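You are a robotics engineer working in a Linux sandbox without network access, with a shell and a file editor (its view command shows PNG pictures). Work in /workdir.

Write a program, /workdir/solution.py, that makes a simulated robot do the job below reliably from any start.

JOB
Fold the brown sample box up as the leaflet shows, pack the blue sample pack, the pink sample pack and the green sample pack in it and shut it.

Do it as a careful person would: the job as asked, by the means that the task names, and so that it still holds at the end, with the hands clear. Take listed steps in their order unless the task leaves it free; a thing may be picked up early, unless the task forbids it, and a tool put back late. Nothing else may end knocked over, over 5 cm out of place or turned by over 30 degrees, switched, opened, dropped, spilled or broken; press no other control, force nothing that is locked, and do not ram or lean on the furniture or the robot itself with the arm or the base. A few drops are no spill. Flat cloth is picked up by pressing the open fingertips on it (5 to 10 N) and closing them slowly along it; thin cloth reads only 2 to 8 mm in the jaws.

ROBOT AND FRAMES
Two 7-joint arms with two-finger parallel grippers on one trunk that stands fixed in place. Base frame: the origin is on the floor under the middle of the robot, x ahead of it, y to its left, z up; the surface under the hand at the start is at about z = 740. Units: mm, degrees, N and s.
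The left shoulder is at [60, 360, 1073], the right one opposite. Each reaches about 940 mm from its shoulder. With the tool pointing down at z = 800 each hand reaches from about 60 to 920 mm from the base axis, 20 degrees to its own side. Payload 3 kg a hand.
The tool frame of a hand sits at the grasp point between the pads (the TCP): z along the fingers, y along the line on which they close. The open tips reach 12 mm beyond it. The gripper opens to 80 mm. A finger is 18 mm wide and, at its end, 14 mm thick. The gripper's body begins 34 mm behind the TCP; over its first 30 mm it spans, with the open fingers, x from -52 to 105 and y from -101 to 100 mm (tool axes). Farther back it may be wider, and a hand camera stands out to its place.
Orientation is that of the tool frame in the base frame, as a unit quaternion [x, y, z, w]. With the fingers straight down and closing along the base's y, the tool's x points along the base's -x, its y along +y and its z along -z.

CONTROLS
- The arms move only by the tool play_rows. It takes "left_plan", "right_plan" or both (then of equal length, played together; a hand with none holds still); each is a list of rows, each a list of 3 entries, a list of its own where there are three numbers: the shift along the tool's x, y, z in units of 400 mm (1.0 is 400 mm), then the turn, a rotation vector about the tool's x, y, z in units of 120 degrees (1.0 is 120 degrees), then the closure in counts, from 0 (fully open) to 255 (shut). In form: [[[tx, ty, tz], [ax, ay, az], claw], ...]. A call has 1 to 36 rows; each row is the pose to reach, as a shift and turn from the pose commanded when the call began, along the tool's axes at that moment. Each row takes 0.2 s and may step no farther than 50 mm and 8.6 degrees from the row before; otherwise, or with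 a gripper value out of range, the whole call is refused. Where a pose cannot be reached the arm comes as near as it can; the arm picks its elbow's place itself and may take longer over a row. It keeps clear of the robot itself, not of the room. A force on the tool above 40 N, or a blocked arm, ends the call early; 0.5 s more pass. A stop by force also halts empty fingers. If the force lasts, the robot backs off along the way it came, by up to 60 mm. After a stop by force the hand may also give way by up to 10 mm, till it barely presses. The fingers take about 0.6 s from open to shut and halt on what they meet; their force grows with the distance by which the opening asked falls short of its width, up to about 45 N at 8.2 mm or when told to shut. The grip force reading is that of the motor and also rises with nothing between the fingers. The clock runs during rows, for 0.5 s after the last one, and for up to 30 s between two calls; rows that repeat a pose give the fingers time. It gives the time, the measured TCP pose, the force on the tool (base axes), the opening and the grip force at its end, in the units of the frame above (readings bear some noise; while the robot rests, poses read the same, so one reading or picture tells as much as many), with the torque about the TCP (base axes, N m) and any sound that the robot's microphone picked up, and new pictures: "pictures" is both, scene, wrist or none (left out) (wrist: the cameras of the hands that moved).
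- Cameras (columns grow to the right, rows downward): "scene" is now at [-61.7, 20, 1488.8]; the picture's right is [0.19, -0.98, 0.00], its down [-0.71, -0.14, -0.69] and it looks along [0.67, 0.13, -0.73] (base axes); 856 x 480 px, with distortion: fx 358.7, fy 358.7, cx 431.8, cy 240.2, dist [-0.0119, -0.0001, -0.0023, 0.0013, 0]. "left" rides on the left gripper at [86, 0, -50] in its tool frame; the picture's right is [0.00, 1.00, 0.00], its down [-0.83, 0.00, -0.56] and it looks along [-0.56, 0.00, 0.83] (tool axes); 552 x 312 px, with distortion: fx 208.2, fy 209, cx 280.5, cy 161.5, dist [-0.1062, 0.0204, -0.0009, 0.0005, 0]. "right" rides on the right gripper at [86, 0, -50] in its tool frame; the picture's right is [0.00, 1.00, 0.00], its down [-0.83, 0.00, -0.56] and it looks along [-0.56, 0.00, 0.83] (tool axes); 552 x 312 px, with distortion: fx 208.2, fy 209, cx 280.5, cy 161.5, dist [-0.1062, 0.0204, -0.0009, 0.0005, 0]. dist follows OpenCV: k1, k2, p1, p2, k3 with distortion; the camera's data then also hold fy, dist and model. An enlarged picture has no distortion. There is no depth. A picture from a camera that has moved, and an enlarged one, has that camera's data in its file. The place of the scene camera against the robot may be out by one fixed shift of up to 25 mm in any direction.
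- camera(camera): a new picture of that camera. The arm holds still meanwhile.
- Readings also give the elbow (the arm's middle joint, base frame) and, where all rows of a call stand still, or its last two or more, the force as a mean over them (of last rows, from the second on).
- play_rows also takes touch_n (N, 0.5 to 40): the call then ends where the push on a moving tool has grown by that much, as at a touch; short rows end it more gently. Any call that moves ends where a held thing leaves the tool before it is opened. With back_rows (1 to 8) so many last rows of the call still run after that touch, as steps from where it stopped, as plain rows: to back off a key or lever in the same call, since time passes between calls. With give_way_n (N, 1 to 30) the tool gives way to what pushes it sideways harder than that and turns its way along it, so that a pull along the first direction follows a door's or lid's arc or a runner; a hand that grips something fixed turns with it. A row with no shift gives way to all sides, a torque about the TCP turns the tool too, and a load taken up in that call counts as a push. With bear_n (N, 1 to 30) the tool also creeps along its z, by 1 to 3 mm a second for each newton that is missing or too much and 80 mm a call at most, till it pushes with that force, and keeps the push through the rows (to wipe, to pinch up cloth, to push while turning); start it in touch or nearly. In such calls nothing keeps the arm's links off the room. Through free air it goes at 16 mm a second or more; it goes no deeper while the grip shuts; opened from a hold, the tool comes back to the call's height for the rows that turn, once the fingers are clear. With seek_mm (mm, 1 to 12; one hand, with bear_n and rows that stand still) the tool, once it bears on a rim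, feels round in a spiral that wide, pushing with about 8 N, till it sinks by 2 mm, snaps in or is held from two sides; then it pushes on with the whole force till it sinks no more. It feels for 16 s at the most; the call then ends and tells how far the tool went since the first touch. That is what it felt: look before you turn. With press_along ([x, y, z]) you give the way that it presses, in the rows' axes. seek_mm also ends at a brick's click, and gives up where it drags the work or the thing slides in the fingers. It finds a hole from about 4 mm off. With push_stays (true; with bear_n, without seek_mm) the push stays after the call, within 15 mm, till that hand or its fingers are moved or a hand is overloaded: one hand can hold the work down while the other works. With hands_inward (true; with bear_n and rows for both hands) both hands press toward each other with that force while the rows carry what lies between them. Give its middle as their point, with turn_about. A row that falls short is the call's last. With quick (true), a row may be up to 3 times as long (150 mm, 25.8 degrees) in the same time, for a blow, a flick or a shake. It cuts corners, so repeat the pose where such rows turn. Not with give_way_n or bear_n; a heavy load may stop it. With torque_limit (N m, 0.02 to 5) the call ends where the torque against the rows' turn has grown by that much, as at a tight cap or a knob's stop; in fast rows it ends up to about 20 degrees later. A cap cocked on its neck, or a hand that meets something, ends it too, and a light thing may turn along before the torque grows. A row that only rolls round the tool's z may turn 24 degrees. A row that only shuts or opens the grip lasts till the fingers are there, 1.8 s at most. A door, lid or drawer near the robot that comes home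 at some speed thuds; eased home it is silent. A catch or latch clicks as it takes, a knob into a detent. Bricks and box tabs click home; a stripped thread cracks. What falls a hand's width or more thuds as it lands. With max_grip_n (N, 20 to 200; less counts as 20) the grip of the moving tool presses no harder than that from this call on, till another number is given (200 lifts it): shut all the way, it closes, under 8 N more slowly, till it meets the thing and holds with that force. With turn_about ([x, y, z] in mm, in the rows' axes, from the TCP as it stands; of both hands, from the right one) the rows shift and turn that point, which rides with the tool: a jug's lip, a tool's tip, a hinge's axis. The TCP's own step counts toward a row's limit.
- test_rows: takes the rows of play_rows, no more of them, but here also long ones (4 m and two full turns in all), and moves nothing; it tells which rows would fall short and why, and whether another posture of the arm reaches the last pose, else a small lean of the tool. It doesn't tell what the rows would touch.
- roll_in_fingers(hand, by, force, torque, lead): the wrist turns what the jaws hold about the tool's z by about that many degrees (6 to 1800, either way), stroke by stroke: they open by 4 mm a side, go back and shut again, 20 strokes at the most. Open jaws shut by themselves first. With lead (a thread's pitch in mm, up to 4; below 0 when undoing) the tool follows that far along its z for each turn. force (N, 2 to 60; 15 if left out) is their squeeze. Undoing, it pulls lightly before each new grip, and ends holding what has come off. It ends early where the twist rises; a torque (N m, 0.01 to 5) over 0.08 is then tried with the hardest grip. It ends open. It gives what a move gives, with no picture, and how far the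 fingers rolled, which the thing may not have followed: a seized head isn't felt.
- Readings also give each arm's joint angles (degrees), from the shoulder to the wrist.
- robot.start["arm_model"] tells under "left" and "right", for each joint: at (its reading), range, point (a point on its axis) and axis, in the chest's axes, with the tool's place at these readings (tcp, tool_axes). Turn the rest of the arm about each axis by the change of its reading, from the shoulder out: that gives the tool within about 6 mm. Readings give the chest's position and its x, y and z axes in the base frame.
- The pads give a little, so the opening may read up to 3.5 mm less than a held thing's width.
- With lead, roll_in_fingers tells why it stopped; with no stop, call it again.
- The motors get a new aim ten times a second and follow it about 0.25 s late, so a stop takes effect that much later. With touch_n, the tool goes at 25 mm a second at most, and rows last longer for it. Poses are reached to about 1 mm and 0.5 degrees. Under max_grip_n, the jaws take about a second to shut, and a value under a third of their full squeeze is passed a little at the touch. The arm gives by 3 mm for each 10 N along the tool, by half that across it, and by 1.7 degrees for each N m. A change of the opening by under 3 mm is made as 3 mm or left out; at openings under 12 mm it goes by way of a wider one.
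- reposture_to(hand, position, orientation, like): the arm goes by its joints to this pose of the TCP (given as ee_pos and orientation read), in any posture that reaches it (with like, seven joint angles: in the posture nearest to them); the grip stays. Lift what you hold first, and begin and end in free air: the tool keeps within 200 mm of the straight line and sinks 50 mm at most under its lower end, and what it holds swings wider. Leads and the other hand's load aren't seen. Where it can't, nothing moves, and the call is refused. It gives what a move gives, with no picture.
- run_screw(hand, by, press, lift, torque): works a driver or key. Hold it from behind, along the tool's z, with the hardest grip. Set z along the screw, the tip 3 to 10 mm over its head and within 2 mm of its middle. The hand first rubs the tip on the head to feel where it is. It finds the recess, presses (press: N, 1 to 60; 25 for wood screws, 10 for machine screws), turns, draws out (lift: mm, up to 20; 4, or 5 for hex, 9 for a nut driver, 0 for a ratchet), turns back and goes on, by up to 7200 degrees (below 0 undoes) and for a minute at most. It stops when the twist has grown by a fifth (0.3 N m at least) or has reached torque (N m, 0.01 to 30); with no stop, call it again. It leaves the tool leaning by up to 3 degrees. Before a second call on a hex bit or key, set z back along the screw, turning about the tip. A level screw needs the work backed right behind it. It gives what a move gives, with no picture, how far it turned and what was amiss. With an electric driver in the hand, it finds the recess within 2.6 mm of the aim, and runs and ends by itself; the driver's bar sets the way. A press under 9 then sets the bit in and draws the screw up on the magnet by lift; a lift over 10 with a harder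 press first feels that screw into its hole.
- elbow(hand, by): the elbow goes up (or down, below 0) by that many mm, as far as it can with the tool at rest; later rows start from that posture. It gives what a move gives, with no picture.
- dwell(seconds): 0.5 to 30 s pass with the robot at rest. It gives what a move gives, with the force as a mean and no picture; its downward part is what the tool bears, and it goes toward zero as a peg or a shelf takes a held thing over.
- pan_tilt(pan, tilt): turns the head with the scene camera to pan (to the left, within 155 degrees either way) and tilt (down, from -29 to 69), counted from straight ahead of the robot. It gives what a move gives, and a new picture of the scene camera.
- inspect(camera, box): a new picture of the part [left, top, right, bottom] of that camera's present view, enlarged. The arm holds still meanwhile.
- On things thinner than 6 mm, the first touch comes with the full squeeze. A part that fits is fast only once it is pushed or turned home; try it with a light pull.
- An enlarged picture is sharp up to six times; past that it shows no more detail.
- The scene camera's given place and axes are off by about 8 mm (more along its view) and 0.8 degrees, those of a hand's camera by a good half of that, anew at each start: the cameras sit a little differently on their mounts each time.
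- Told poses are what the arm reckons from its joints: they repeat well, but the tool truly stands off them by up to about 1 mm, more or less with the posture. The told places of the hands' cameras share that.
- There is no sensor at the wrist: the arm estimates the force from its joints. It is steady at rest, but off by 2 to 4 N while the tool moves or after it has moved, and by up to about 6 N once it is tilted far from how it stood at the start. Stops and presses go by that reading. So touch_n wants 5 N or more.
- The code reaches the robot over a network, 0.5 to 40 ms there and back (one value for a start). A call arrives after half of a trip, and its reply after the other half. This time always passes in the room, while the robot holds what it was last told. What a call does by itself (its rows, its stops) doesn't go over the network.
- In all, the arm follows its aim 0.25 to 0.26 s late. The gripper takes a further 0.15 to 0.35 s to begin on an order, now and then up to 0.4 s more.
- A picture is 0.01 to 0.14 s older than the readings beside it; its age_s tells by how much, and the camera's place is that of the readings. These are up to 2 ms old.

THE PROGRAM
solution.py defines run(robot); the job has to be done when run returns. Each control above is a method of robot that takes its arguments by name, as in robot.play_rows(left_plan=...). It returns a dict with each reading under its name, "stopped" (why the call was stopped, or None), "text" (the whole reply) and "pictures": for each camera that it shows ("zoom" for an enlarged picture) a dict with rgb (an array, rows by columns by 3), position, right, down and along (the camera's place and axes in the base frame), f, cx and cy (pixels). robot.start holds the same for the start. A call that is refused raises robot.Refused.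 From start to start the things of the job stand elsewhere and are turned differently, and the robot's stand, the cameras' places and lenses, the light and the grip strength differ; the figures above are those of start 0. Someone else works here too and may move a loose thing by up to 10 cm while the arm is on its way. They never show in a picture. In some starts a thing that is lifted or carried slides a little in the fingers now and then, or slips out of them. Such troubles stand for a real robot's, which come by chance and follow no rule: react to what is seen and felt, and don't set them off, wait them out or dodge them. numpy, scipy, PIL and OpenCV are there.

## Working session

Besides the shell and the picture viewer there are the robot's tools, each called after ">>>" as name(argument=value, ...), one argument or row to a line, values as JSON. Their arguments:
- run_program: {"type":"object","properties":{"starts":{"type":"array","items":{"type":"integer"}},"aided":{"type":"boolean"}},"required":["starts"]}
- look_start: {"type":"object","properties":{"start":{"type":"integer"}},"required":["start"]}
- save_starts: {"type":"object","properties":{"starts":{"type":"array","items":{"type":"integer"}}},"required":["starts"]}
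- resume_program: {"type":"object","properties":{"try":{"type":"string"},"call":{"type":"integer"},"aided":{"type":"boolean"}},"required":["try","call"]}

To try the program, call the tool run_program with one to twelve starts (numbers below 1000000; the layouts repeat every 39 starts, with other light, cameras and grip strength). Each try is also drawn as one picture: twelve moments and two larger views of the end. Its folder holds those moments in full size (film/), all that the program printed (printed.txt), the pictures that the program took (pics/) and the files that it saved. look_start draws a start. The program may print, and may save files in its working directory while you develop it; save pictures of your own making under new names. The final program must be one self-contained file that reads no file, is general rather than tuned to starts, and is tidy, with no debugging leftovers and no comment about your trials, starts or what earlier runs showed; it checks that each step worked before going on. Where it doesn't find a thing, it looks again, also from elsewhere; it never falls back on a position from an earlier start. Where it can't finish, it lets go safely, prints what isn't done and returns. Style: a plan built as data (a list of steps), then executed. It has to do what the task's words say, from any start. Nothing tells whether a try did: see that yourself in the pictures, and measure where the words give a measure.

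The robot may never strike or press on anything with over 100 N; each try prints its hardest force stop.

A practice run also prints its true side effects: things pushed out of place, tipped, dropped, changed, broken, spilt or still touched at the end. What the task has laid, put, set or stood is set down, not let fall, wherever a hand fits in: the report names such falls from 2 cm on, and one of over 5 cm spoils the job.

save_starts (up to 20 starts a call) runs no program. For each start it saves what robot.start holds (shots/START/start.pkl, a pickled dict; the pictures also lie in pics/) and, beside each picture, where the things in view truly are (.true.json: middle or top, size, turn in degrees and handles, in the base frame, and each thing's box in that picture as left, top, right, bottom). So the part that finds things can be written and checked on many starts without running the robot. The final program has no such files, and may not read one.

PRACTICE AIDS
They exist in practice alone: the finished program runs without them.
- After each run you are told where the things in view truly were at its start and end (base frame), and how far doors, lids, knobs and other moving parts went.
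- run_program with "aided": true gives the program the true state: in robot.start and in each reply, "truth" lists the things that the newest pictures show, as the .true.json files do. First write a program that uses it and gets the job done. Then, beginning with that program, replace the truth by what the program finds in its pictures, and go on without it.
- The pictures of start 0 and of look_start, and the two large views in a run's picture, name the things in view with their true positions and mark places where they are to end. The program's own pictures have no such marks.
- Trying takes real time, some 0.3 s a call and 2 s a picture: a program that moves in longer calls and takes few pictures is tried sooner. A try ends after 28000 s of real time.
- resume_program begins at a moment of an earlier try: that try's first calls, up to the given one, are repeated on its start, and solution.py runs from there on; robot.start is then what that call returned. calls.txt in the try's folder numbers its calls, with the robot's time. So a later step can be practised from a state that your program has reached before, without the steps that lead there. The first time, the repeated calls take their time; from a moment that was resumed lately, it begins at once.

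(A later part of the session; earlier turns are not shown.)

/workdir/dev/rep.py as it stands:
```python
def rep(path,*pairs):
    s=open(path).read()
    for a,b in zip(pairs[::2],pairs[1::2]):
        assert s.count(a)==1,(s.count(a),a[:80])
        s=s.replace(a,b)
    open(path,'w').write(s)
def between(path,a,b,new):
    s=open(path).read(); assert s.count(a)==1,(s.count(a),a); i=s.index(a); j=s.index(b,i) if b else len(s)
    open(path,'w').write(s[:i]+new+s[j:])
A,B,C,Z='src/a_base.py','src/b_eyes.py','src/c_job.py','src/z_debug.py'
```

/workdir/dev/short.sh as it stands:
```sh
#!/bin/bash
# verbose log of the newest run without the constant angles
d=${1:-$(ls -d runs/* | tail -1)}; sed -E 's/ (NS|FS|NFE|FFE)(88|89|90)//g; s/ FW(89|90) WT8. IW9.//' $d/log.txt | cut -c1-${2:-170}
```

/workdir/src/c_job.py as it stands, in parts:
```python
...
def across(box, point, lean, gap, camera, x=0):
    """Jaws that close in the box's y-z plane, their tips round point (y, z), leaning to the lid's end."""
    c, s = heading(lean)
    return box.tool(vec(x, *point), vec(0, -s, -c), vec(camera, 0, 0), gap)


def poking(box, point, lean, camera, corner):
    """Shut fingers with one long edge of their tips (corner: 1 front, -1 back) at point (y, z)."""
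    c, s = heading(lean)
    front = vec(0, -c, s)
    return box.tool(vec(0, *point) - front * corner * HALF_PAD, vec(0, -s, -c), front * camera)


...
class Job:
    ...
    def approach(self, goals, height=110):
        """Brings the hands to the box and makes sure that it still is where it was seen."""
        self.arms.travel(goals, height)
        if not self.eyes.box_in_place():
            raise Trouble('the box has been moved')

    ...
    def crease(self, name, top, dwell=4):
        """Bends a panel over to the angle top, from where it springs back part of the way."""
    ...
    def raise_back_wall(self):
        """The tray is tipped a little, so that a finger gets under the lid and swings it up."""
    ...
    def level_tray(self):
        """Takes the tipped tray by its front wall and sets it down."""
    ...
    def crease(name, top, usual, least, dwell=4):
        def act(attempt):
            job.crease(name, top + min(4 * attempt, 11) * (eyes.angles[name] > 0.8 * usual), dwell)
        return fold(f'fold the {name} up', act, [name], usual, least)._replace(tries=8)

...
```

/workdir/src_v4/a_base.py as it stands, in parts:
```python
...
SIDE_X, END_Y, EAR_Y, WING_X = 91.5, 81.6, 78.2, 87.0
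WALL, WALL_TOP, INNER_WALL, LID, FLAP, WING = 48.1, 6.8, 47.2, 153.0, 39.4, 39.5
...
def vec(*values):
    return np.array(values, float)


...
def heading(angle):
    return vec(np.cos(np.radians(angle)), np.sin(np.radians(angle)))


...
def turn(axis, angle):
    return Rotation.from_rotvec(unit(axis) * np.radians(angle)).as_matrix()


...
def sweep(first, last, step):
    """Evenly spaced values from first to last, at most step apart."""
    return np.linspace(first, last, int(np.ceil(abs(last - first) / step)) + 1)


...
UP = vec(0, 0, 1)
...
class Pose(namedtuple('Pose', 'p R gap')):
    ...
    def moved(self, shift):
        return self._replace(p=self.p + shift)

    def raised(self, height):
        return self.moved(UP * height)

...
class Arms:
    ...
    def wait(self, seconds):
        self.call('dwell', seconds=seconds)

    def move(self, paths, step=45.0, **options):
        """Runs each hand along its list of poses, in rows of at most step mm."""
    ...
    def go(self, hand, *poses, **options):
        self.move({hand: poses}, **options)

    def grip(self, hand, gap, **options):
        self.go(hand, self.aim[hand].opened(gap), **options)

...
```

```bash
cd /workdir && dev/short.sh "" 170 | sed 's/NBE8. FBE8. //; s/FW90 WT7. IW10. //'
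```

```text
edge 342 left 448 station 499 -40 box(498,-42,179)  b(68,-260,9,-34) p(-103,-332,9,25) g(-224,-236,9,-83) err(1.4,0.9,-0.4) 
4 t325 raise the back wall 
      5 L[0.4 -77.4 79.8] f[-0.0 0.4 2.9] w30.0 g0 R[0.8 378.8 48.4] f[-0.2 -0.8 0.9] w0.0 g34 box(498,-42,179) NBE88 FBE88
      7 L[0.1 -78.4 39.4] f[-1.3 0.7 1.8] w30.0 g0 box(498,-42,179) NBE88 FBE88
      8 L[0.1 -78.3 39.6] f[-2.0 0.7 1.6] w9.4 g44 box(498,-41,179) NBE88 FBE88
      9 L[0.2 -85.0 40.2] f[-2.2 1.5 0.5] w9.4 g44 box(498,-40,179,t10) NBE88 FBE88
      10 R[-0.1 319.0 49.3] f[-0.3 5.2 -0.2] w0.0 g34 box(499,-37,179,t9) NBE88 FBE88
      11 L[-0.1 -79.5 39.8] f[-1.6 -3.2 1.4] w9.4 g44 box(498,-40,179) L8
      12 R[-0.5 315.8 55.9] f[0.2 5.0 1.6] w0.0 g34 box(499,-40,179) L10
      13 R[-1.0 303.2 71.4] f[0.8 11.0 4.6] w0.0 g34 box(499,-37,179) F4 L24
      14 R[-1.7 291.1 85.4] f[1.1 20.9 10.7] w0.0 g34 box(500,-34,179) L30
      15 R[-0.6 273.4 95.8] f[0.1 7.7 4.7] w0.0 g34 box(499,-38,179) F-47 L45
      16 R[-0.3 256.7 107.5] f[-1.6 -0.0 -0.1] w0.0 g34 box(498,-41,179) F-16 L34
      17 R[0.4 243.5 119.9] f[0.0 2.3 1.8] w0.0 g34 box(498,-41,179) F-16 L40
      18 R[-0.4 228.5 130.8] f[-1.1 2.0 0.9] w0.0 g34 box(498,-41,179) F-16 L47
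      19 R[-0.0 212.6 138.6] f[-0.4 3.1 2.9] w0.0 g34 box(498,-41,179) F-16 BW8 L56
      20 R[0.2 192.8 141.3] f[-0.8 2.0 1.5] w0.0 g34 box(498,-42,179) F-16 BW8 L64
      21 R[-0.3 174.6 142.0] f[-0.7 2.5 1.0] w0.0 g34 box(498,-42,179) F-16 BW8 L70
      22 R[-0.1 157.5 141.2] f[-0.0 1.9 1.3] w0.0 g34 box(498,-41,179) F-16 BW9 L76
      23 R[-0.1 140.8 138.8] f[0.7 2.0 1.5] w0.0 g34 box(498,-42,179) F-16 BW9 L83
      24 R[0.1 126.9 139.7] f[-0.5 1.8 0.2] w0.0 g34 box(498,-41,179) F-16 BW11 L87
      25 R[0.1 113.0 142.2] f[0.1 2.8 -0.6] w0.0 g34 box(498,-42,179,t1) F-16 BW12 L91
      26 R[-0.1 98.9 143.5] f[-1.3 2.2 -0.9] w0.0 g34 box(498,-42,179,t1) F-16 BW12 L97
      27 R[-0.2 85.0 142.6] f[-1.1 1.5 -0.1] w0.0 g34 box(498,-42,179,t1) F-16 BW12 L103
      29 R[0.4 384.3 113.0] f[0.0 -0.2 0.5] w0.0 g34 box(498,-42,179) F-16 L51
      30 L[0.1 -78.1 39.8] f[-1.3 -0.0 1.0] w30.2 g0 box(498,-42,179) F-16 L51
      31 L[0.1 -78.7 99.6] f[-1.2 1.2 1.4] w30.2 g0 box(498,-42,179) F-16 L51
      32 L[42.5 -541.1 189.9] f[-2.1 0.5 0.3] w30.2 g0 R[18.7 459.8 190.3] f[0.3 0.0 1.3] w0.0 g34 box(498,-42,179) F-16 L51
    ok box(498,-42,179) F-16 L51  err(0.6,1.4,-1.1) F+16 BW+38 L-51
end 35
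```

```bash
cd /workdir && python3 - <<'E'
exec(open('dev/rep.py').read())
between(C,"    def raise_back_wall(self):","    def level_tray(self):",'''    def raise_back_wall(self):
        """The tray is tipped a little, so that a finger gets under the flap's edge and swings the lid up."""
        def pinch(tip, gap, up=0):
            point = vec(-END_Y, 0) + 3.4 * heading(tip) + (28 + up) * heading(tip + 90)
            return across(box, point, -tip, gap, -1)

        def finger(angle, overlap, tip=0):
            """The camera has to be on top, which takes the wrist near the end of its range."""
            edge = vec(-END_Y, 0) + 2 * END_Y * heading(tip) + (WALL + LID + FLAP) * heading(angle)
            pose = poking(box, edge - overlap * heading(max(angle, 50)), 40, 1, 1)
            return pose._replace(R=pose.R @ turn(UP, -13))

        arms, box = self.arms, self.eyes.box
        aside = box.R @ vec(0, 70, 0)
        self.approach({'left': pinch(0, 30).raised(40), 'right': finger(8, 36, 10).moved(aside)})
        arms.go('left', pinch(0, 30), step=15)
        arms.grip('left', 0)
        arms.holder = 'left'
        arms.go('left', pinch(10, 0, 1))
        arms.go('right', finger(8, 36, 10), step=10)
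        # The finger draws back as it lifts: pushed edgewise, the lid would buckle at its own crease.
        course = ((11, 35, 10), (14, 31, 6), (17, 27, 3), (20, 23, 0))
        arms.move({'left': [pinch(tip, 0, tip / 10) for _, _, tip in course], 'right': [finger(*c) for c in course]}, step=8)
        arms.go('right', *[finger(a, np.interp(a, (20, 50), (23, 16))) for a in sweep(25, 93, 5)], step=20)
        arms.wait(3)
        arms.go('right', *[finger(a, 16) for a in sweep(88, 25, 9)], finger(25, 16).moved(aside), step=30)
        arms.grip('left', 30)
        arms.go('left', pinch(0, 30, 60))

''')
E
./mr 081_start540 164 'raise the back wall' "UNTIL='near wing'; SPLIT=[10,16]"
```

```text
state of call 164
```

>>> resume_program(
  try="081_start540",
  call=164,
  aided=true,
)

```text
start 540: the program ran to its end; ended at 369 s after 38 calls; force stops 0; side effects: none; picture: runs/089_start540/film.png
truly, at the start (base frame, mm): brown sample box middle [549.0, -33.0, 741.0], turned 145.0 degrees; blue sample pack middle [435.0, 219.0, 749.0], turned 145.0 degrees; brown sample box inside top [548.0, -34.0, 743.0], turned 145.0 degrees; pink sample pack middle [607.0, 288.0, 749.0], turned -156.0 degrees; green sample pack middle [726.0, 190.0, 749.0], turned -84.0 degrees; brown sample box back wall middle [488.0, -120.0, 741.0], turned to -0.0 degrees (shut 90.0, open 0.0); brown sample box right side middle [454.0, 33.0, 741.0], turned to 0.0 degrees (shut 90.0, open 0.0); brown sample box right back ear middle [394.0, -53.0, 741.0], turned to 0.0 degrees (shut 90.0, open 0.0); brown sample box front wall middle [609.0, 54.0, 741.0], turned to -0.0 degrees (shut 90.0, open 0.0); brown sample box right front ear middle [515.0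, 121.0, 741.0], turned to -0.0 degrees (shut 90.0, open 0.0); brown sample box lid middle [431.0, -202.0, 741.0], turned to 0.0 degrees (shut 90.0, open 0.0); brown sample box left side middle [644.0, -99.0, 741.0], turned to 0.0 degrees (shut 90.0, open 0.0); brown sample box right lid wing middle [343.0, -144.0, 741.0], turned to 0.0 degrees (shut 90.0, open 0.0); brown sample box left back ear middle [583.0, -185.0, 741.0], turned to 0.0 degrees (shut 90.0, open 0.0); brown sample box wall top middle [625.0, 76.0, 741.0], turned to -0.0 degrees (shut 90.0, open 0.0); brown sample box inner wall middle [640.0, 98.0, 741.0], turned to 0.0 degrees (shut 90.0, open 0.0)
truly, at the end (base frame, mm): brown sample box middle [498.0, -42.0, 741.0], turned 179.0 degrees; blue sample pack middle [435.0, 219.0, 749.0], turned 145.0 degrees; brown sample box inside top [498.0, -44.0, 743.0], turned 179.0 degrees; pink sample pack middle [607.0, 288.0, 749.0], turned -156.0 degrees; green sample pack middle [726.0, 190.0, 749.0], turned -84.0 degrees; brown sample box lid flap middle [493.0, -302.0, 871.0], turned to 1.4 degrees (shut 90.0, open 0.0); brown sample box lid middle [494.0, -224.0, 815.0], turned to -0.1 degrees (shut 90.0, open 0.0); brown sample box right lid wing middle [389.0, -225.0, 817.0], turned to 0.2 degrees (shut 90.0, open 0.0); brown sample box left lid wing middle [600.0, -229.0, 817.0], turned to 0.2 degrees (shut 90.0, open 0.0); brown sample box back wall middle [496.0, -143.0, 756.0], turned to 36.0 degrees (shut 90.0, open 0.0); brown sample box right back ear middle [431.0, -120.0, 766.0], turned to 87.7 degrees (shut 90.0, open 0.0); brown sample box left back ear middle [561.0, -123.0, 766.0], turned to 87.6 degrees (shut 90.0, open 0.0)
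truly, parts that move: brown sample box back wall turns from 90 (shut) to 0 (open) degrees: -0 at the start, -1.8 to 84.9 on the way, 36 at the end; brown sample box right side turns from 90 (shut) to 0 (open) degrees: 0 at the start, 0 to 89 on the way, 89 at the end; brown sample box right back ear turns from 90 (shut) to 0 (open) degrees: 0 at the start, 0 to 87.7 on the way, 87.7 at the end; brown sample box front wall turns from 90 (shut) to 0 (open) degrees: -0 at the start, -0 to 90.5 on the way, 89.4 at the end; brown sample box right front ear turns from 90 (shut) to 0 (open) degrees: -0 at the start, -0 to -0 on the way, -0 at the end; brown sample box lid turns from 90 (shut) to 0 (open) degrees: 0 at the start, -0.7 to 13.8 on the way, -0.1 at the end; brown sample box left side turns from 90 (shut) to 0 (open) degrees: 0 at the start, 0 to 89 on the way, 89 at the end; brown sample box right lid wing turns from 90 (shut) to 0 (open) degrees: 0 at the start, 0 to 0.2 on the way, 0.2 at the end
Not done: fold the near wing up; fold the far wing up; fold the flap up; set the tray down; set the tray well on the table; pack the blue pack; pack the pink pack; make room for the green pack; pack the green pack; leave room for the wings; shut the lid
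```

```bash
cd /workdir && dev/short.sh "" 170 | sed 's/NBE8. FBE8. //; s/FW90 WT7. IW10. //'
```

```text
edge 342 left 448 station 499 -40 box(498,-42,179)  b(68,-260,9,-34) p(-103,-332,9,25) g(-224,-236,9,-83) err(1.4,0.5,-0.4) 
4 t325 raise the back wall 
      5 L[13.9 -232.1 190.2] f[0.3 0.3 2.6] w30.0 g0 R[6.5 405.7 190.2] f[-0.2 -0.7 0.5] w0.0 g34 box(498,-42,179) NBE88 FBE88
      6 L[0.3 -77.8 79.8] f[-1.0 0.3 2.7] w30.0 g0 R[-0.1 378.7 37.2] f[0.1 1.1 1.2] w0.0 g34 box(498,-42,179) NBE88 FBE88
      8 L[0.0 -77.9 39.9] f[0.3 0.9 1.5] w30.0 g0 box(498,-42,179) NBE88 FBE88
      9 L[0.1 -77.9 39.9] f[0.2 1.0 1.2] w9.4 g44 box(498,-42,179) NBE88 FBE88
      10 L[0.1 -85.0 41.3] f[-0.7 2.3 0.5] w9.4 g44 box(498,-40,179,t9) NBE88 FBE88
      11 R[0.3 308.7 37.5] f[0.7 1.1 0.4] w0.0 g34 box(498,-40,179,t9) NBE88 FBE88
      12 L[-0.2 -85.4 40.8] f[-1.2 0.9 0.3] w9.4 g44 R[0.6 307.2 50.1] f[-0.4 0.7 0.4] w0.0 g34 box(498,-40,179,t9) NBE88 FBE88
      13 L[-0.6 -82.8 40.3] f[-0.2 0.3 1.4] w9.4 g43 R[-0.2 309.1 54.3] f[0.8 1.3 0.5] w0.0 g34 box(499,-41,179,t6) L5
      14 L[-0.5 -80.9 40.3] f[-0.7 0.7 1.5] w9.4 g44 R[-0.2 308.6 61.1] f[0.1 0.0 -0.1] w0.0 g34 box(499,-41,179,t3) L8
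      15 L[0.6 -78.3 40.2] f[-0.3 -0.4 4.0] w9.4 g44 R[-0.4 307.7 67.3] f[0.1 1.9 0.9] w0.0 g34 box(498,-42,179) L11
      16 R[0.7 299.6 88.1] f[0.7 0.3 0.2] w0.0 g34 box(498,-41,179,t1) L13
      17 R[0.1 291.5 106.2] f[1.2 0.7 -1.1] w0.0 g34 box(498,-41,179,t1) F2 L14
      18 R[0.4 281.9 124.8] f[0.1 1.0 -0.7] w0.0 g34 box(498,-42,179,t1) F3 L14
      19 R[-0.0 270.3 141.9] f[-0.3 1.1 0.0] w0.0 g34 box(498,-42,179,t1) F3 L14
      20 R[0.5 257.0 158.6] f[0.3 2.2 -0.4] w0.0 g33 box(498,-42,179,t1) F3 L13
      21 R[-0.1 243.2 172.3] f[0.3 0.8 -0.3] w0.0 g35 box(498,-42,179,t2) F3 L13
      22 R[0.6 227.8 185.1] f[0.3 1.2 -0.7] w0.0 g34 box(498,-42,179,t2) F3 L13
      23 R[-0.2 212.3 195.5] f[0.1 1.3 -0.6] w0.0 g34 box(498,-42,179,t2) F3 L13
      24 R[0.6 195.2 204.7] f[0.9 1.7 1.4] w0.0 g34 box(498,-42,179,t1) F3 L13
      25 R[-0.1 177.7 212.3] f[0.1 1.6 0.8] w0.0 g34 box(498,-42,179,t1) F3 L13
      26 R[0.2 159.5 218.5] f[1.2 0.7 -0.1] w0.0 g34 box(498,-42,179,t1) F3 L12
      27 R[0.1 141.6 222.6] f[1.1 1.0 0.0] w0.0 g33 box(498,-42,179,t1) F3 BW68 L12
      28 R[0.1 121.7 226.0] f[0.4 1.6 0.3] w0.0 g34 box(498,-42,179,t1) F3 BW74 L12
      29 R[-0.0 103.9 227.2] f[0.1 0.0 0.0] w0.0 g34 box(498,-42,179,t1) F3 BW79 L11
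      30 R[-0.5 84.4 226.9] f[1.3 1.4 -0.3] w0.0 g34 box(498,-42,179,t1) F3 BW84 L11
      32 R[-0.1 373.9 92.8] f[-0.3 -0.9 0.0] w0.0 g34 box(498,-42,179) BW36
      33 L[0.5 -78.1 40.1] f[-0.4 -0.3 1.4] w30.2 g0 box(498,-42,179) BW36
      34 L[0.2 -77.9 99.7] f[-2.2 0.2 0.3] w30.2 g0 box(498,-42,179) BW36
      35 L[28.2 -385.9 190.2] f[-2.2 0.8 2.4] w30.2 g0 R[12.0 430.3 190.4] f[0.6 0.8 -0.5] w0.0 g34 box(498,-42,179) BW36
      36 L[43.0 -540.6 190.2] f[-1.3 0.6 1.8] w30.2 g0 R[17.8 459.5 189.9] f[-0.2 -0.8 0.7] w0.0 g34 box(498,-42,179) BW36
    ok box(498,-42,179) BW36  err(1.1,0.5,-0.4) 
end 38
```

```bash
cd /workdir && ./mr 081_start540 164 'raise the back wall' "UNTIL='pack the pink'"
```

```text
state of call 164
```

>>> resume_program(
  try="081_start540",
  call=164,
  aided=true,
)

```text
start 540: the program ran to its end; ended at 557 s after 109 calls; force stops 0; side effects: none; picture: runs/090_start540/film.png
truly, at the start (base frame, mm): brown sample box middle [549.0, -33.0, 741.0], turned 145.0 degrees; blue sample pack middle [435.0, 219.0, 749.0], turned 145.0 degrees; brown sample box inside top [548.0, -34.0, 743.0], turned 145.0 degrees; pink sample pack middle [607.0, 288.0, 749.0], turned -156.0 degrees; green sample pack middle [726.0, 190.0, 749.0], turned -84.0 degrees; brown sample box back wall middle [488.0, -120.0, 741.0], turned to -0.0 degrees (shut 90.0, open 0.0); brown sample box right side middle [454.0, 33.0, 741.0], turned to 0.0 degrees (shut 90.0, open 0.0); brown sample box right back ear middle [394.0, -53.0, 741.0], turned to 0.0 degrees (shut 90.0, open 0.0); brown sample box front wall middle [609.0, 54.0, 741.0], turned to -0.0 degrees (shut 90.0, open 0.0); brown sample box right front ear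 middle [515.0, 121.0, 741.0], turned to -0.0 degrees (shut 90.0, open 0.0); brown sample box lid middle [431.0, -202.0, 741.0], turned to 0.0 degrees (shut 90.0, open 0.0); brown sample box left side middle [644.0, -99.0, 741.0], turned to 0.0 degrees (shut 90.0, open 0.0); brown sample box right lid wing middle [343.0, -144.0, 741.0], turned to 0.0 degrees (shut 90.0, open 0.0); brown sample box left back ear middle [583.0, -185.0, 741.0], turned to 0.0 degrees (shut 90.0, open 0.0); brown sample box wall top middle [625.0, 76.0, 741.0], turned to -0.0 degrees (shut 90.0, open 0.0); brown sample box inner wall middle [640.0, 98.0, 741.0], turned to 0.0 degrees (shut 90.0, open 0.0)
truly, at the end (base frame, mm): brown sample box middle [504.0, -42.0, 741.0], turned 178.0 degrees; blue sample pack middle [542.0, -45.0, 752.0], turned 87.0 degrees; brown sample box inside top [504.0, -44.0, 743.0], turned 178.0 degrees; pink sample pack middle [607.0, 288.0, 749.0], turned -156.0 degrees; green sample pack middle [726.0, 190.0, 749.0], turned -84.0 degrees; brown sample box lid flap middle [496.0, -297.0, 866.0], turned to 53.8 degrees (shut 90.0, open 0.0); brown sample box lid middle [498.0, -230.0, 807.0], turned to -1.0 degrees (shut 90.0, open 0.0); brown sample box right lid wing middle [411.0, -220.0, 824.0], turned to 91.1 degrees (shut 90.0, open 0.0); brown sample box left lid wing middle [584.0, -226.0, 824.0], turned to 92.9 degrees (shut 90.0, open 0.0); brown sample box back wall middle [500.0, -144.0, 754.0], turned to 32.3 degrees (shut 90.0, open 0.0); brown sample box right back ear middle [436.0, -120.0, 766.0], turned to 86.9 degrees (shut 90.0, open 0.0); brown sample box left back ear middle [566.0, -124.0, 766.0], turned to 86.8 degrees (shut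 90.0, open 0.0)
truly, parts that move: brown sample box back wall turns from 90 (shut) to 0 (open) degrees: -0 at the start, -1.8 to 84.7 on the way, 32.3 at the end; brown sample box right side turns from 90 (shut) to 0 (open) degrees: 0 at the start, 0 to 89 on the way, 89 at the end; brown sample box right back ear turns from 90 (shut) to 0 (open) degrees: 0 at the start, 0 to 87.7 on the way, 86.9 at the end; brown sample box front wall turns from 90 (shut) to 0 (open) degrees: -0 at the start, -0 to 90.5 on the way, 89.4 at the end; brown sample box right front ear turns from 90 (shut) to 0 (open) degrees: -0 at the start, -0 to 90 on the way, 89.6 at the end; brown sample box lid turns from 90 (shut) to 0 (open) degrees: 0 at the start, -1 to 10.9 on the way, -1 at the end; brown sample box left side turns from 90 (shut) to 0 (open) degrees: 0 at the start, 0 to 89 on the way, 89 at the end; brown sample box right lid wing turns from 90 (shut) to 0 (open) degrees: 0 at the start, 0 to 157.7 on the way, 91.1 at the end
Not done: pack the pink pack; make room for the green pack; pack the green pack; leave room for the wings; shut the lid
```

```bash
cd /workdir && dev/short.sh "" 170 | sed 's/NBE8. FBE8. //; s/FW90 WT7. IW10. //' | awk '!/^      /{s=($0~/tray/)} s||!/^      /'
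```

```text
edge 342 left 448 station 499 -40 box(498,-42,179)  b(68,-260,9,-34) p(-103,-332,9,25) g(-224,-236,9,-83) err(1.4,0.9,-0.4) 
4 t325 raise the back wall 
    ok box(498,-41,179) BW36  err(1.4,0.2,-0.2) 
21 t360 fold the near wing up 
    ok box(502,-53,178,t31) NW91 BW31  err(0.3,1.0,0.4) 
41 t417 fold the far wing up 
    ok box(502,-54,178,t31) NW91 FW93 BW31  err(0.7,1.2,0.1) 
61 t469 fold the flap up 
    ok box(502,-54,178,t31) NW91 FW93 F54 BW31  err(1.0,1.2,0.1) 
79 t511 set the tray down 
      80 L[0.2 -13.3 151.4] f[-1.7 -1.5 0.8] w36.0 g0 box(502,-54,178,t31) NW91 FW93 F54 BW31
      82 L[0.1 -34.2 117.3] f[-2.7 -2.9 2.3] w36.0 g0 box(502,-54,178,t31) NW91 FW93 F54 BW31
      83 L[0.2 -34.1 117.6] f[-2.1 -2.9 2.7] w9.4 g44 box(502,-54,178,t31) NW91 FW93 F54 BW31
      84 L[-0.1 -73.4 56.9] f[-1.4 -0.4 2.5] w9.4 g44 box(504,-42,178,t6) NW91 FW93 F54 BW32
      85 L[-0.3 -76.8 40.5] f[-2.3 -1.0 1.6] w9.4 g44 box(504,-42,178) NW91 FW93 F54 BW32
      86 L[-0.2 -76.8 40.4] f[-1.8 -0.5 0.6] w30.2 g0 box(504,-42,178) NW91 FW93 F54 BW32
      87 L[0.0 -77.7 99.7] f[-1.9 0.4 1.0] w30.2 g0 box(504,-42,178) NW91 FW93 F54 BW32
      88 L[51.6 -536.9 199.5] f[-1.6 0.6 1.6] w30.2 g0 box(504,-42,178) NW91 FW93 F54 BW32
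    ok box(504,-42,178) NW91 FW93 F54 BW32  err(1.8,-0.9,-0.9) 
91 t530 pack the blue pack 
    ok box(504,-42,178) NW91 FW93 F54 BW32  b(-38,2,12,89) p(-91,-333,9,26) g(-214,-240,9,-82) err(2.0,-1.0,-0.9) 
end 109
```

```bash
cd /workdir && cp -r src src_v5 && ./mk b_eyes "VERBOSE=('',)" && cat S
```

```text
#!/usr/bin/env python3
# brief summary of runs: ./S 070
import sys,glob,re
for d in sorted(glob.glob(f'/workdir/runs/{sys.argv[1]}*')):
    L=[l.rstrip() for l in open(d+'/log.txt') if not l.startswith('      ')]
    print('==',d.split('/')[-1],L[0][:150] if L else '')
    step=''
    for i,l in enumerate(L[1:]):
        if re.match(r'\d+ t\d+',l):
            step=l
            if '#' in l: print('  ',re.sub(r' (NS|FS|NFE|FFE)(89|90)','',l)[:190])
        elif 'TROUBLE' in l: print('  ',step[:45],l.strip()[:110])
        elif 'FAILED' in l or 'Error' in l: print('  ',step[:45],l.strip()[:190])
    ok=[l for l in L if l.startswith('    ok')]
    print('   last:',step[:40],re.sub(r' (NS|FS|NFE|FFE|NBE|FBE)(88|89|90)','',ok[-1])[6:200] if ok else '',L[-1][:100] if L else '')
```

>>> run_program(
  starts=[40,41,42,43,44,45,46,47,49,51,54,59],
  aided=true,
)

```text
start 40: the program ran to its end; ended at 913 s after 467 calls; force stops 0; side effects: none; picture: runs/091_start40/film.png
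truly, at the start (base frame, mm): brown sample box middle [727.0, -223.0, 741.0], turned 174.0 degrees; blue sample pack middle [622.0, 193.0, 749.0], turned -117.0 degrees; brown sample box inside top [727.0, -224.0, 743.0], turned 174.0 degrees; pink sample pack middle [755.0, 189.0, 749.0], turned 67.0 degrees; green sample pack middle [857.0, 241.0, 749.0], turned 100.0 degrees; brown sample box right side middle [612.0, -210.0, 741.0], turned to 0.0 degrees (shut 90.0, open 0.0); brown sample box right back ear middle [601.0, -315.0, 741.0], turned to 0.0 degrees (shut 90.0, open 0.0); brown sample box right front ear middle [623.0, -103.0, 741.0], turned to -0.0 degrees (shut 90.0, open 0.0); brown sample box back wall middle [715.0, -328.0, 741.0], turned to -0.0 degrees (shut 90.0, open 0.0); brown sample box right lid wing middle [599.0, -419.0, 741.0], turned to 0.0 degrees (shut 90.0, open 0.0); brown sample box front wall middle [738.0, -117.0, 741.0], turned to -0.0 degrees (shut 90.0, open 0.0); brown sample box wall top middle [741.0, -90.0, 741.0], turned to -0.0 degrees (shut 90.0, open 0.0); brown sample box lid middle [704.0, -428.0, 741.0], turned to 0.0 degrees (shut 90.0, open 0.0); brown sample box inner wall middle [744.0, -63.0, 741.0], turned to 0.0 degrees (shut 90.0, open 0.0); brown sample box left side middle [842.0, -235.0, 741.0], turned to 0.0 degrees (shut 90.0, open 0.0); brown sample box left back ear middle [830.0, -340.0, 741.0], turned to 0.0 degrees (shut 90.0, open 0.0)
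truly, at the end (base frame, mm): brown sample box middle [644.0, -36.0, 741.0], turned -180.0 degrees; blue sample pack middle [693.0, -39.0, 752.0], turned -89.0 degrees; pink sample pack middle [653.0, -44.0, 752.0], turned 91.0 degrees; green sample pack middle [602.0, -39.0, 752.0], turned 90.0 degrees; brown sample box right back ear middle [580.0, -114.0, 766.0], turned to 89.8 degrees (shut 90.0, open 0.0)
truly, parts that move: brown sample box right side turns from 90 (shut) to 0 (open) degrees: 0 at the start, 0 to 136.5 on the way, 89.6 at the end; brown sample box right back ear turns from 90 (shut) to 0 (open) degrees: 0 at the start, -4 to 171.9 on the way, 89.8 at the end; brown sample box right front ear turns from 90 (shut) to 0 (open) degrees: -0 at the start, -4.1 to 138.2 on the way, 89.6 at the end; brown sample box back wall turns from 90 (shut) to 0 (open) degrees: -0 at the start, -1.2 to 90.5 on the way, 87.6 at the end; brown sample box right lid wing turns from 90 (shut) to 0 (open) degrees: 0 at the start, -1.4 to 157 on the way, 90.5 at the end; brown sample box front wall turns from 90 (shut) to 0 (open) degrees: -0 at the start, -2.4 to 90.9 on the way, 89.5 at the end; brown sample box wall top turns from 90 (shut) to 0 (open) degrees: -0 at the start, -0.4 to 87.8 on the way, 81.5 at the end; brown sample box lid turns from 90 (shut) to 0 (open) degrees: 0 at the start, -1.2 to 94.9 on the way, 94.9 at the end
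fold the near wing up: left hand out of reach, approached as far as the arm can: row 2 (row 2: the arm would meet the other arm; short by 11.0 mm and 0.0 degrees)
fold the far wing up: the fingertip has slipped off the edge
fold the far wing up: the fingertip has slipped off the edge
fold the far wing up: the fingertip has slipped off the edge
fold the far wing up: the fingertip has slipped off the edge

start 41: the program ran to its end; ended at 426 s after 216 calls; force stops 2, the hardest at 51 N; side effects: none; picture: runs/091_start41/film.png
truly, at the start (base frame, mm): brown sample box middle [622.0, -61.0, 741.0], turned 176.0 degrees; blue sample pack middle [504.0, 286.0, 749.0], turned -129.0 degrees; brown sample box inside top [622.0, -63.0, 743.0], turned 176.0 degrees; pink sample pack middle [654.0, 263.0, 749.0], turned -16.0 degrees; green sample pack middle [780.0, 136.0, 749.0], turned -33.0 degrees; brown sample box right back ear middle [499.0, -157.0, 741.0], turned to 0.0 degrees (shut 90.0, open 0.0); brown sample box back wall middle [614.0, -167.0, 741.0], turned to -0.0 degrees (shut 90.0, open 0.0); brown sample box right side middle [507.0, -52.0, 741.0], turned to 0.0 degrees (shut 90.0, open 0.0); brown sample box right lid wing middle [501.0, -262.0, 741.0], turned to 0.0 degrees (shut 90.0, open 0.0); brown sample box lid middle [606.0, -267.0, 741.0], turned to 0.0 degrees (shut 90.0, open 0.0); brown sample box right front ear middle [515.0, 55.0, 741.0], turned to -0.0 degrees (shut 90.0, open 0.0); brown sample box left back ear middle [729.0, -175.0, 741.0], turned to 0.0 degrees (shut 90.0, open 0.0); brown sample box inner wall middle [634.0, 98.0, 741.0], turned to 0.0 degrees (shut 90.0, open 0.0); brown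 sample box front wall middle [630.0, 44.0, 741.0], turned to -0.0 degrees (shut 90.0, open 0.0); brown sample box lid flap middle [599.0, -363.0, 741.0], turned to 0.0 degrees (shut 90.0, open 0.0); brown sample box left lid wing middle [711.0, -278.0, 741.0], turned to 0.0 degrees (shut 90.0, open 0.0)
truly, at the end (base frame, mm): brown sample box middle [527.0, -40.0, 742.0], turned 179.0 degrees; blue sample pack middle [504.0, 286.0, 749.0], turned -129.0 degrees; brown sample box inside top [527.0, -42.0, 743.0], turned 179.0 degrees; pink sample pack middle [654.0, 263.0, 749.0], turned -16.0 degrees; green sample pack middle [780.0, 136.0, 749.0], turned -33.0 degrees; brown sample box lid flap middle [523.0, -342.0, 742.0], turned to 0.1 degrees (shut 90.0, open 0.0); brown sample box right lid wing middle [419.0, -248.0, 741.0], turned to -0.0 degrees (shut 90.0, open 0.0); brown sample box lid middle [525.0, -247.0, 741.0], turned to 0.0 degrees (shut 90.0, open 0.0); brown sample box left lid wing middle [630.0, -251.0, 742.0], turned to 0.5 degrees (shut 90.0, open 0.0); brown sample box back wall middle [526.0, -146.0, 742.0], turned to -0.0 degrees (shut 90.0, open 0.0); brown sample box right back ear middle [456.0, -123.0, 770.0], turned to 78.5 degrees (shut 90.0, open 0.0); brown sample box left back ear middle [597.0, -124.0, 770.0], turned to 79.1 degrees (shut 90.0, open 0.0)
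truly, parts that move: brown sample box right back ear turns from 90 (shut) to 0 (open) degrees: 0 at the start, -5 to 136.5 on the way, 78.5 at the end; brown sample box back wall turns from 90 (shut) to 0 (open) degrees: -0 at the start, -1.3 to 0.7 on the way, -0 at the end; brown sample box right side turns from 90 (shut) to 0 (open) degrees: 0 at the start, 0 to 136.9 on the way, 79.1 at the end; brown sample box right lid wing turns from 90 (shut) to 0 (open) degrees: 0 at the start, 0 to 0 on the way, -0 at the end; brown sample box lid turns from 90 (shut) to 0 (open) degrees: 0 at the start, -0.2 to 0.8 on the way, 0 at the end; brown sample box right front ear turns from 90 (shut) to 0 (open) degrees: -0 at the start, -5 to 137.5 on the way, 79.6 at the end; brown sample box left back ear turns from 90 (shut) to 0 (open) degrees: 0 at the start, -6.9 to 137.9 on the way, 79.1 at the end; brown sample box inner wall turns from 90 (shut) to 0 (open) degrees: 0 at the start, 0 to 35.8 on the way, 16.1 at the end
roll the inner wall over: stopped in row 5 (left hand): the force on the tool passed its limit at 51 N (the readings are from after the stop); the commanded pose is now the measured one
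roll the inner wall over: stopped in row 3 (left hand): the force on the tool passed its limit at 44 N (the readings are from after the stop); the commanded pose is now the measured one
Not done: roll the inner wall over; click the tabs in; press the back ears in; raise the back wall; fold the near wing up; fold the far wing up; fold the flap up; set the tray down; set the tray well on the table; pack the blue pack; pack the pink pack; make room for the green pack; pack the green pack; leave room for the wings; shut the lid

start 42: the program ran to its end; ended at 774 s after 404 calls; force stops 0; side effects: none; picture: runs/091_start42/film.png
truly, at the start (base frame, mm): brown sample box middle [628.0, -247.0, 741.0], turned 162.0 degrees; blue sample pack middle [483.0, 98.0, 749.0], turned 145.0 degrees; brown sample box inside top [627.0, -248.0, 743.0], turned 162.0 degrees; pink sample pack middle [651.0, 172.0, 749.0], turned -127.0 degrees; green sample pack middle [713.0, 68.0, 749.0], turned -165.0 degrees; brown sample box right side middle [518.0, -210.0, 741.0], turned to 0.0 degrees (shut 90.0, open 0.0); brown sample box right back ear middle [485.0, -310.0, 741.0], turned to 0.0 degrees (shut 90.0, open 0.0); brown sample box right front ear middle [552.0, -108.0, 741.0], turned to -0.0 degrees (shut 90.0, open 0.0); brown sample box back wall middle [594.0, -347.0, 741.0], turned to -0.0 degrees (shut 90.0, open 0.0); brown sample box front wall middle [661.0, -146.0, 741.0], turned to -0.0 degrees (shut 90.0, open 0.0); brown sample box wall top middle [670.0, -120.0, 741.0], turned to -0.0 degrees (shut 90.0, open 0.0); brown sample box inner wall middle [678.0, -95.0, 741.0], turned to 0.0 degrees (shut 90.0, open 0.0); brown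 sample box right lid wing middle [461.0, -412.0, 741.0], turned to 0.0 degrees (shut 90.0, open 0.0); brown sample box left side middle [737.0, -283.0, 741.0], turned to 0.0 degrees (shut 90.0, open 0.0); brown sample box lid middle [562.0, -442.0, 741.0], turned to 0.0 degrees (shut 90.0, open 0.0); brown sample box left back ear middle [704.0, -383.0, 741.0], turned to 0.0 degrees (shut 90.0, open 0.0)
truly, at the end (base frame, mm): brown sample box middle [572.0, -45.0, 741.0], turned 178.0 degrees; blue sample pack middle [621.0, -51.0, 752.0], turned 88.0 degrees; pink sample pack middle [581.0, -51.0, 752.0], turned -92.0 degrees; green sample pack middle [530.0, -48.0, 752.0], turned -92.0 degrees; brown sample box back wall middle [570.0, -128.0, 766.0], turned to 88.0 degrees (shut 90.0, open 0.0); brown sample box left back ear middle [634.0, -126.0, 766.0], turned to 89.4 degrees (shut 90.0, open 0.0)
truly, parts that move: brown sample box right side turns from 90 (shut) to 0 (open) degrees: 0 at the start, 0 to 138 on the way, 89.6 at the end; brown sample box right back ear turns from 90 (shut) to 0 (open) degrees: 0 at the start, -7.1 to 165.8 on the way, 89.5 at the end; brown sample box right front ear turns from 90 (shut) to 0 (open) degrees: -0 at the start, -7.1 to 137.9 on the way, 89.6 at the end; brown sample box back wall turns from 90 (shut) to 0 (open) degrees: -0 at the start, -1 to 90.5 on the way, 88 at the end; brown sample box front wall turns from 90 (shut) to 0 (open) degrees: -0 at the start, -1 to 90.7 on the way, 89.5 at the end; brown sample box wall top turns from 90 (shut) to 0 (open) degrees: -0 at the start, -0.4 to 87.8 on the way, 82.4 at the end; brown sample box inner wall turns from 90 (shut) to 0 (open) degrees: 0 at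 the start, 0 to 113.7 on the way, 96.7 at the end; brown sample box right lid wing turns from 90 (shut) to 0 (open) degrees: 0 at the start, 0 to 156.1 on the way, 90.1 at the end

start 43: the program ran to its end; ended at 771 s after 401 calls; force stops 0; side effects: none; picture: runs/091_start43/film.png
truly, at the start (base frame, mm): brown sample box middle [626.0, -77.0, 741.0], turned 152.0 degrees; blue sample pack middle [537.0, 165.0, 749.0], turned 73.0 degrees; brown sample box inside top [625.0, -79.0, 743.0], turned 152.0 degrees; pink sample pack middle [747.0, 150.0, 749.0], turned -96.0 degrees; green sample pack middle [786.0, 324.0, 749.0], turned 57.0 degrees; brown sample box right back ear middle [475.0, -116.0, 741.0], turned to 0.0 degrees (shut 90.0, open 0.0); brown sample box back wall middle [576.0, -170.0, 741.0], turned to -0.0 degrees (shut 90.0, open 0.0); brown sample box right side middle [524.0, -23.0, 741.0], turned to 0.0 degrees (shut 90.0, open 0.0); brown sample box right lid wing middle [434.0, -212.0, 741.0], turned to 0.0 degrees (shut 90.0, open 0.0); brown sample box lid middle [529.0, -259.0, 741.0], turned to 0.0 degrees (shut 90.0, open 0.0); brown sample box left back ear middle [678.0, -224.0, 741.0], turned to 0.0 degrees (shut 90.0, open 0.0); brown sample box right front ear middle [575.0, 72.0, 741.0], turned to -0.0 degrees (shut 90.0, open 0.0); brown sample box front wall middle [676.0, 16.0, 741.0], turned to -0.0 degrees (shut 90.0, open 0.0); brown sample box left side middle [728.0, -132.0, 741.0], turned to 0.0 degrees (shut 90.0, open 0.0); brown sample box left lid wing middle [620.0, -312.0, 741.0], turned to 0.0 degrees (shut 90.0, open 0.0); brown sample box lid flap middle [484.0, -344.0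, 741.0], turned to 0.0 degrees (shut 90.0, open 0.0)
truly, at the end (base frame, mm): brown sample box middle [571.0, -45.0, 741.0], turned 178.0 degrees; blue sample pack middle [623.0, -50.0, 752.0], turned 88.0 degrees; pink sample pack middle [583.0, -50.0, 752.0], turned -92.0 degrees; green sample pack middle [530.0, -47.0, 752.0], turned 87.0 degrees; brown sample box right back ear middle [504.0, -121.0, 766.0], turned to 89.8 degrees (shut 90.0, open 0.0); brown sample box back wall middle [569.0, -128.0, 766.0], turned to 87.6 degrees (shut 90.0, open 0.0); brown sample box left back ear middle [633.0, -126.0, 766.0], turned to 89.7 degrees (shut 90.0, open 0.0)
truly, parts that move: brown sample box right back ear turns from 90 (shut) to 0 (open) degrees: 0 at the start, -5.9 to 169.9 on the way, 89.8 at the end; brown sample box back wall turns from 90 (shut) to 0 (open) degrees: -0 at the start, -0.2 to 90.5 on the way, 87.6 at the end; brown sample box right side turns from 90 (shut) to 0 (open) degrees: 0 at the start, 0 to 137.4 on the way, 89.6 at the end; brown sample box right lid wing turns from 90 (shut) to 0 (open) degrees: 0 at the start, 0 to 157.3 on the way, 90.5 at the end; brown sample box lid turns from 90 (shut) to 0 (open) degrees: 0 at the start, -1.1 to 94.9 on the way, 94.9 at the end; brown sample box left back ear turns from 90 (shut) to 0 (open) degrees: 0 at the start, -7.3 to 162.4 on the way, 89.7 at the end; brown sample box right front ear turns from 90 (shut) to 0 (open) degrees: -0 at the start, -5.9 to 137 on the way, 89.6 at the end; brown sample box front wall turns from 90 (shut) to 0 (open) degrees: -0 at the start, -1.4 to 90.9 on the way, 89.5 at the end
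fold the far side up: the fingertip has slipped off the edge

start 44: the program ran to its end; ended at 835 s after 428 calls; force stops 0; side effects: none; picture: runs/091_start44/film.png
truly, at the start (base frame, mm): brown sample box middle [666.0, -47.0, 741.0], turned -163.0 degrees; blue sample pack middle [526.0, 204.0, 749.0], turned -141.0 degrees; brown sample box inside top [666.0, -49.0, 743.0], turned -163.0 degrees; pink sample pack middle [645.0, 331.0, 749.0], turned 164.0 degrees; green sample pack middle [768.0, 338.0, 749.0], turned 123.0 degrees; brown sample box right side middle [556.0, -82.0, 741.0], turned to 0.0 degrees (shut 90.0, open 0.0); brown sample box right back ear middle [587.0, -182.0, 741.0], turned to 0.0 degrees (shut 90.0, open 0.0); brown sample box right front ear middle [524.0, 20.0, 741.0], turned to -0.0 degrees (shut 90.0, open 0.0); brown sample box right lid wing middle [628.0, -279.0, 741.0], turned to 0.0 degrees (shut 90.0, open 0.0); brown sample box back wall middle [698.0, -148.0, 741.0], turned to -0.0 degrees (shut 90.0, open 0.0); brown sample box inner wall middle [618.0, 105.0, 741.0], turned to 0.0 degrees (shut 90.0, open 0.0); brown sample box front wall middle [634.0, 54.0, 741.0], turned to -0.0 degrees (shut 90.0, open 0.0); brown sample box wall top middle [626.0, 80.0, 741.0], turned to -0.0 degrees (shut 90.0, open 0.0); brown sample box lid middle [728.0, -244.0, 741.0], turned to 0.0 degrees (shut 90.0, open 0.0); brown sample box left side middle [776.0, -13.0, 741.0], turned to 0.0 degrees (shut 90.0, open 0.0); brown sample box left back ear middle [808.0, -113.0, 741.0], turned to 0.0 degrees (shut 90.0, open 0.0)
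truly, at the end (base frame, mm): brown sample box middle [571.0, -39.0, 741.0], turned 180.0 degrees; blue sample pack middle [621.0, -45.0, 752.0], turned -91.0 degrees; pink sample pack middle [580.0, -46.0, 752.0], turned 89.0 degrees; green sample pack middle [530.0, -43.0, 752.0], turned 89.0 degrees; brown sample box back wall middle [570.0, -122.0, 766.0], turned to 87.5 degrees (shut 90.0, open 0.0); brown sample box left back ear middle [635.0, -118.0, 766.0], turned to 89.6 degrees (shut 90.0, open 0.0)
truly, parts that move: brown sample box right side turns from 90 (shut) to 0 (open) degrees: 0 at the start, 0 to 137.6 on the way, 89.5 at the end; brown sample box right back ear turns from 90 (shut) to 0 (open) degrees: 0 at the start, -6.4 to 166.2 on the way, 89.6 at the end; brown sample box right front ear turns from 90 (shut) to 0 (open) degrees: -0 at the start, -6.4 to 136.9 on the way, 89.6 at the end; brown sample box right lid wing turns from 90 (shut) to 0 (open) degrees: 0 at the start, 0 to 155.1 on the way, 89.3 at the end; brown sample box back wall turns from 90 (shut) to 0 (open) degrees: -0 at the start, -0.1 to 90.5 on the way, 87.5 at the end; brown sample box inner wall turns from 90 (shut) to 0 (open) degrees: 0 at the start, 0 to 109.9 on the way, 95.7 at the end; brown sample box front wall turns from 90 (shut) to 0 (open) degrees: -0 at the start, -1.1 to 90.8 on the way, 89.4 at the end; brown sample box wall top turns from 90 (shut) to 0 (open) degrees: -0 at the start, -0.4 to 87.7 on the way, 83.4 at the end
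fold the far side up: the fingertip has slipped off the edge
fold the far wing up: the fingertip has slipped off the edge
fold the far wing up: the fingertip has slipped off the edge

start 45: the program ran to its end; ended at 887 s after 468 calls; force stops 6, the hardest at 41 N; side effects: none; picture: runs/091_start45/film.png
truly, at the start (base frame, mm): brown sample box middle [572.0, -347.0, 741.0], turned -144.0 degrees; blue sample pack middle [552.0, -69.0, 749.0], turned 87.0 degrees; brown sample box inside top [573.0, -348.0, 743.0], turned -144.0 degrees; pink sample pack middle [788.0, 49.0, 749.0], turned 177.0 degrees; green sample pack middle [659.0, -92.0, 749.0], turned 168.0 degrees; brown sample box right side middle [479.0, -415.0, 741.0], turned to 0.0 degrees (shut 90.0, open 0.0); brown sample box right back ear middle [540.0, -500.0, 741.0], turned to 0.0 degrees (shut 90.0, open 0.0); brown sample box back wall middle [634.0, -432.0, 741.0], turned to -0.0 degrees (shut 90.0, open 0.0); brown sample box right front ear middle [416.0, -328.0, 741.0], turned to -0.0 degrees (shut 90.0, open 0.0); brown sample box right lid wing middle [610.0, -578.0, 741.0], turned to 0.0 degrees (shut 90.0, open 0.0); brown sample box front wall middle [510.0, -261.0, 741.0], turned to -0.0 degrees (shut 90.0, open 0.0); brown sample box lid middle [693.0, -514.0, 741.0], turned to 0.0 degrees (shut 90.0, open 0.0); brown sample box wall top middle [494.0, -239.0, 741.0], turned to -0.0 degrees (shut 90.0, open 0.0); brown sample box left side middle [666.0, -279.0, 741.0], turned to 0.0 degrees (shut 90.0, open 0.0); brown sample box left back ear middle [727.0, -364.0, 741.0], turned to 0.0 degrees (shut 90.0, open 0.0); brown sample box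 inner wall middle [478.0, -217.0, 741.0], turned to 0.0 degrees (shut 90.0, open 0.0)
truly, at the end (base frame, mm): brown sample box middle [532.0, -58.0, 741.0], turned 180.0 degrees; blue sample pack middle [587.0, -61.0, 752.0], turned 90.0 degrees; brown sample box inside top [532.0, -60.0, 743.0], turned 180.0 degrees; pink sample pack middle [544.0, -60.0, 752.0], turned -93.0 degrees; green sample pack middle [489.0, -62.0, 752.0], turned 89.0 degrees; brown sample box lid flap middle [531.0, -354.0, 770.0], turned to 42.0 degrees (shut 90.0, open 0.0); brown sample box right lid wing middle [445.0, -266.0, 770.0], turned to 91.3 degrees (shut 90.0, open 0.0); brown sample box lid middle [531.0, -264.0, 751.0], turned to -3.0 degrees (shut 90.0, open 0.0); brown sample box left lid wing middle [618.0, -266.0, 770.0], turned to 91.8 degrees (shut 90.0, open 0.0); brown sample box back wall middle [531.0, -163.0, 744.0], turned to 6.3 degrees (shut 90.0, open 0.0); brown sample box right back ear middle [466.0, -139.0, 766.0], turned to 82.8 degrees (shut 90.0, open 0.0); brown sample box left back ear middle [597.0, -139.0, 766.0], turned to 84.8 degrees (shut 90.0, open 0.0)
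truly, parts that move: brown sample box right side turns from 90 (shut) to 0 (open) degrees: 0 at the start, 0 to 138.8 on the way, 88.9 at the end; brown sample box right back ear turns from 90 (shut) to 0 (open) degrees: 0 at the start, -8.9 to 143.7 on the way, 82.8 at the end; brown sample box back wall turns from 90 (shut) to 0 (open) degrees: -0 at the start, -1.2 to 36 on the way, 6.3 at the end; brown sample box right front ear turns from 90 (shut) to 0 (open) degrees: -0 at the start, -9 to 137.9 on the way, 89.6 at the end; brown sample box right lid wing turns from 90 (shut) to 0 (open) degrees: 0 at the start, 0 to 158.1 on the way, 91.3 at the end; brown sample box front wall turns from 90 (shut) to 0 (open) degrees: -0 at the start, -3.6 to 90.8 on the way, 89.4 at the end; brown sample box lid turns from 90 (shut) to 0 (open) degrees: 0 at the start, -3.8 to 11.2 on the way, -3 at the end; brown sample box wall top turns from 90 (shut) to 0 (open) degrees: -0 at the start, -0.5 to 87.6 on the way, 83.9 at the end
fold the front ears in: stopped in row 1 (right hand): the force on the tool passed its limit at 40 N (the readings are from after the stop); the commanded pose is now the measured one
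fold the far wing up: the fingertip has slipped off the edge
shut the lid: the box has been moved
shut the lid: stopped in row 17 (right hand): the force on the tool passed its limit at 40 N (the readings are from after the stop); the commanded pose is now the measured one
shut the lid: stopped in row 18 (right hand): the force on the tool passed its limit at 40 N (the readings are from after the stop); the commanded pose is now the measured one
shut the lid: stopped in row 18 (right hand): the force on the tool passed its limit at 40 N (the readings are from after the stop); the commanded pose is now the measured one
shut the lid: stopped in row 18 (right hand): the force on the tool passed its limit at 41 N (the readings are from after the stop); the commanded pose is now the measured one
shut the lid: stopped in row 18 (right hand): the force on the tool passed its limit at 40 N (the readings are from after the stop); the commanded pose is now the measured one
Not done: shut the lid

start 46: the program ran to its end; ended at 760 s after 387 calls; force stops 0; side effects: none; picture: runs/091_start46/film.png
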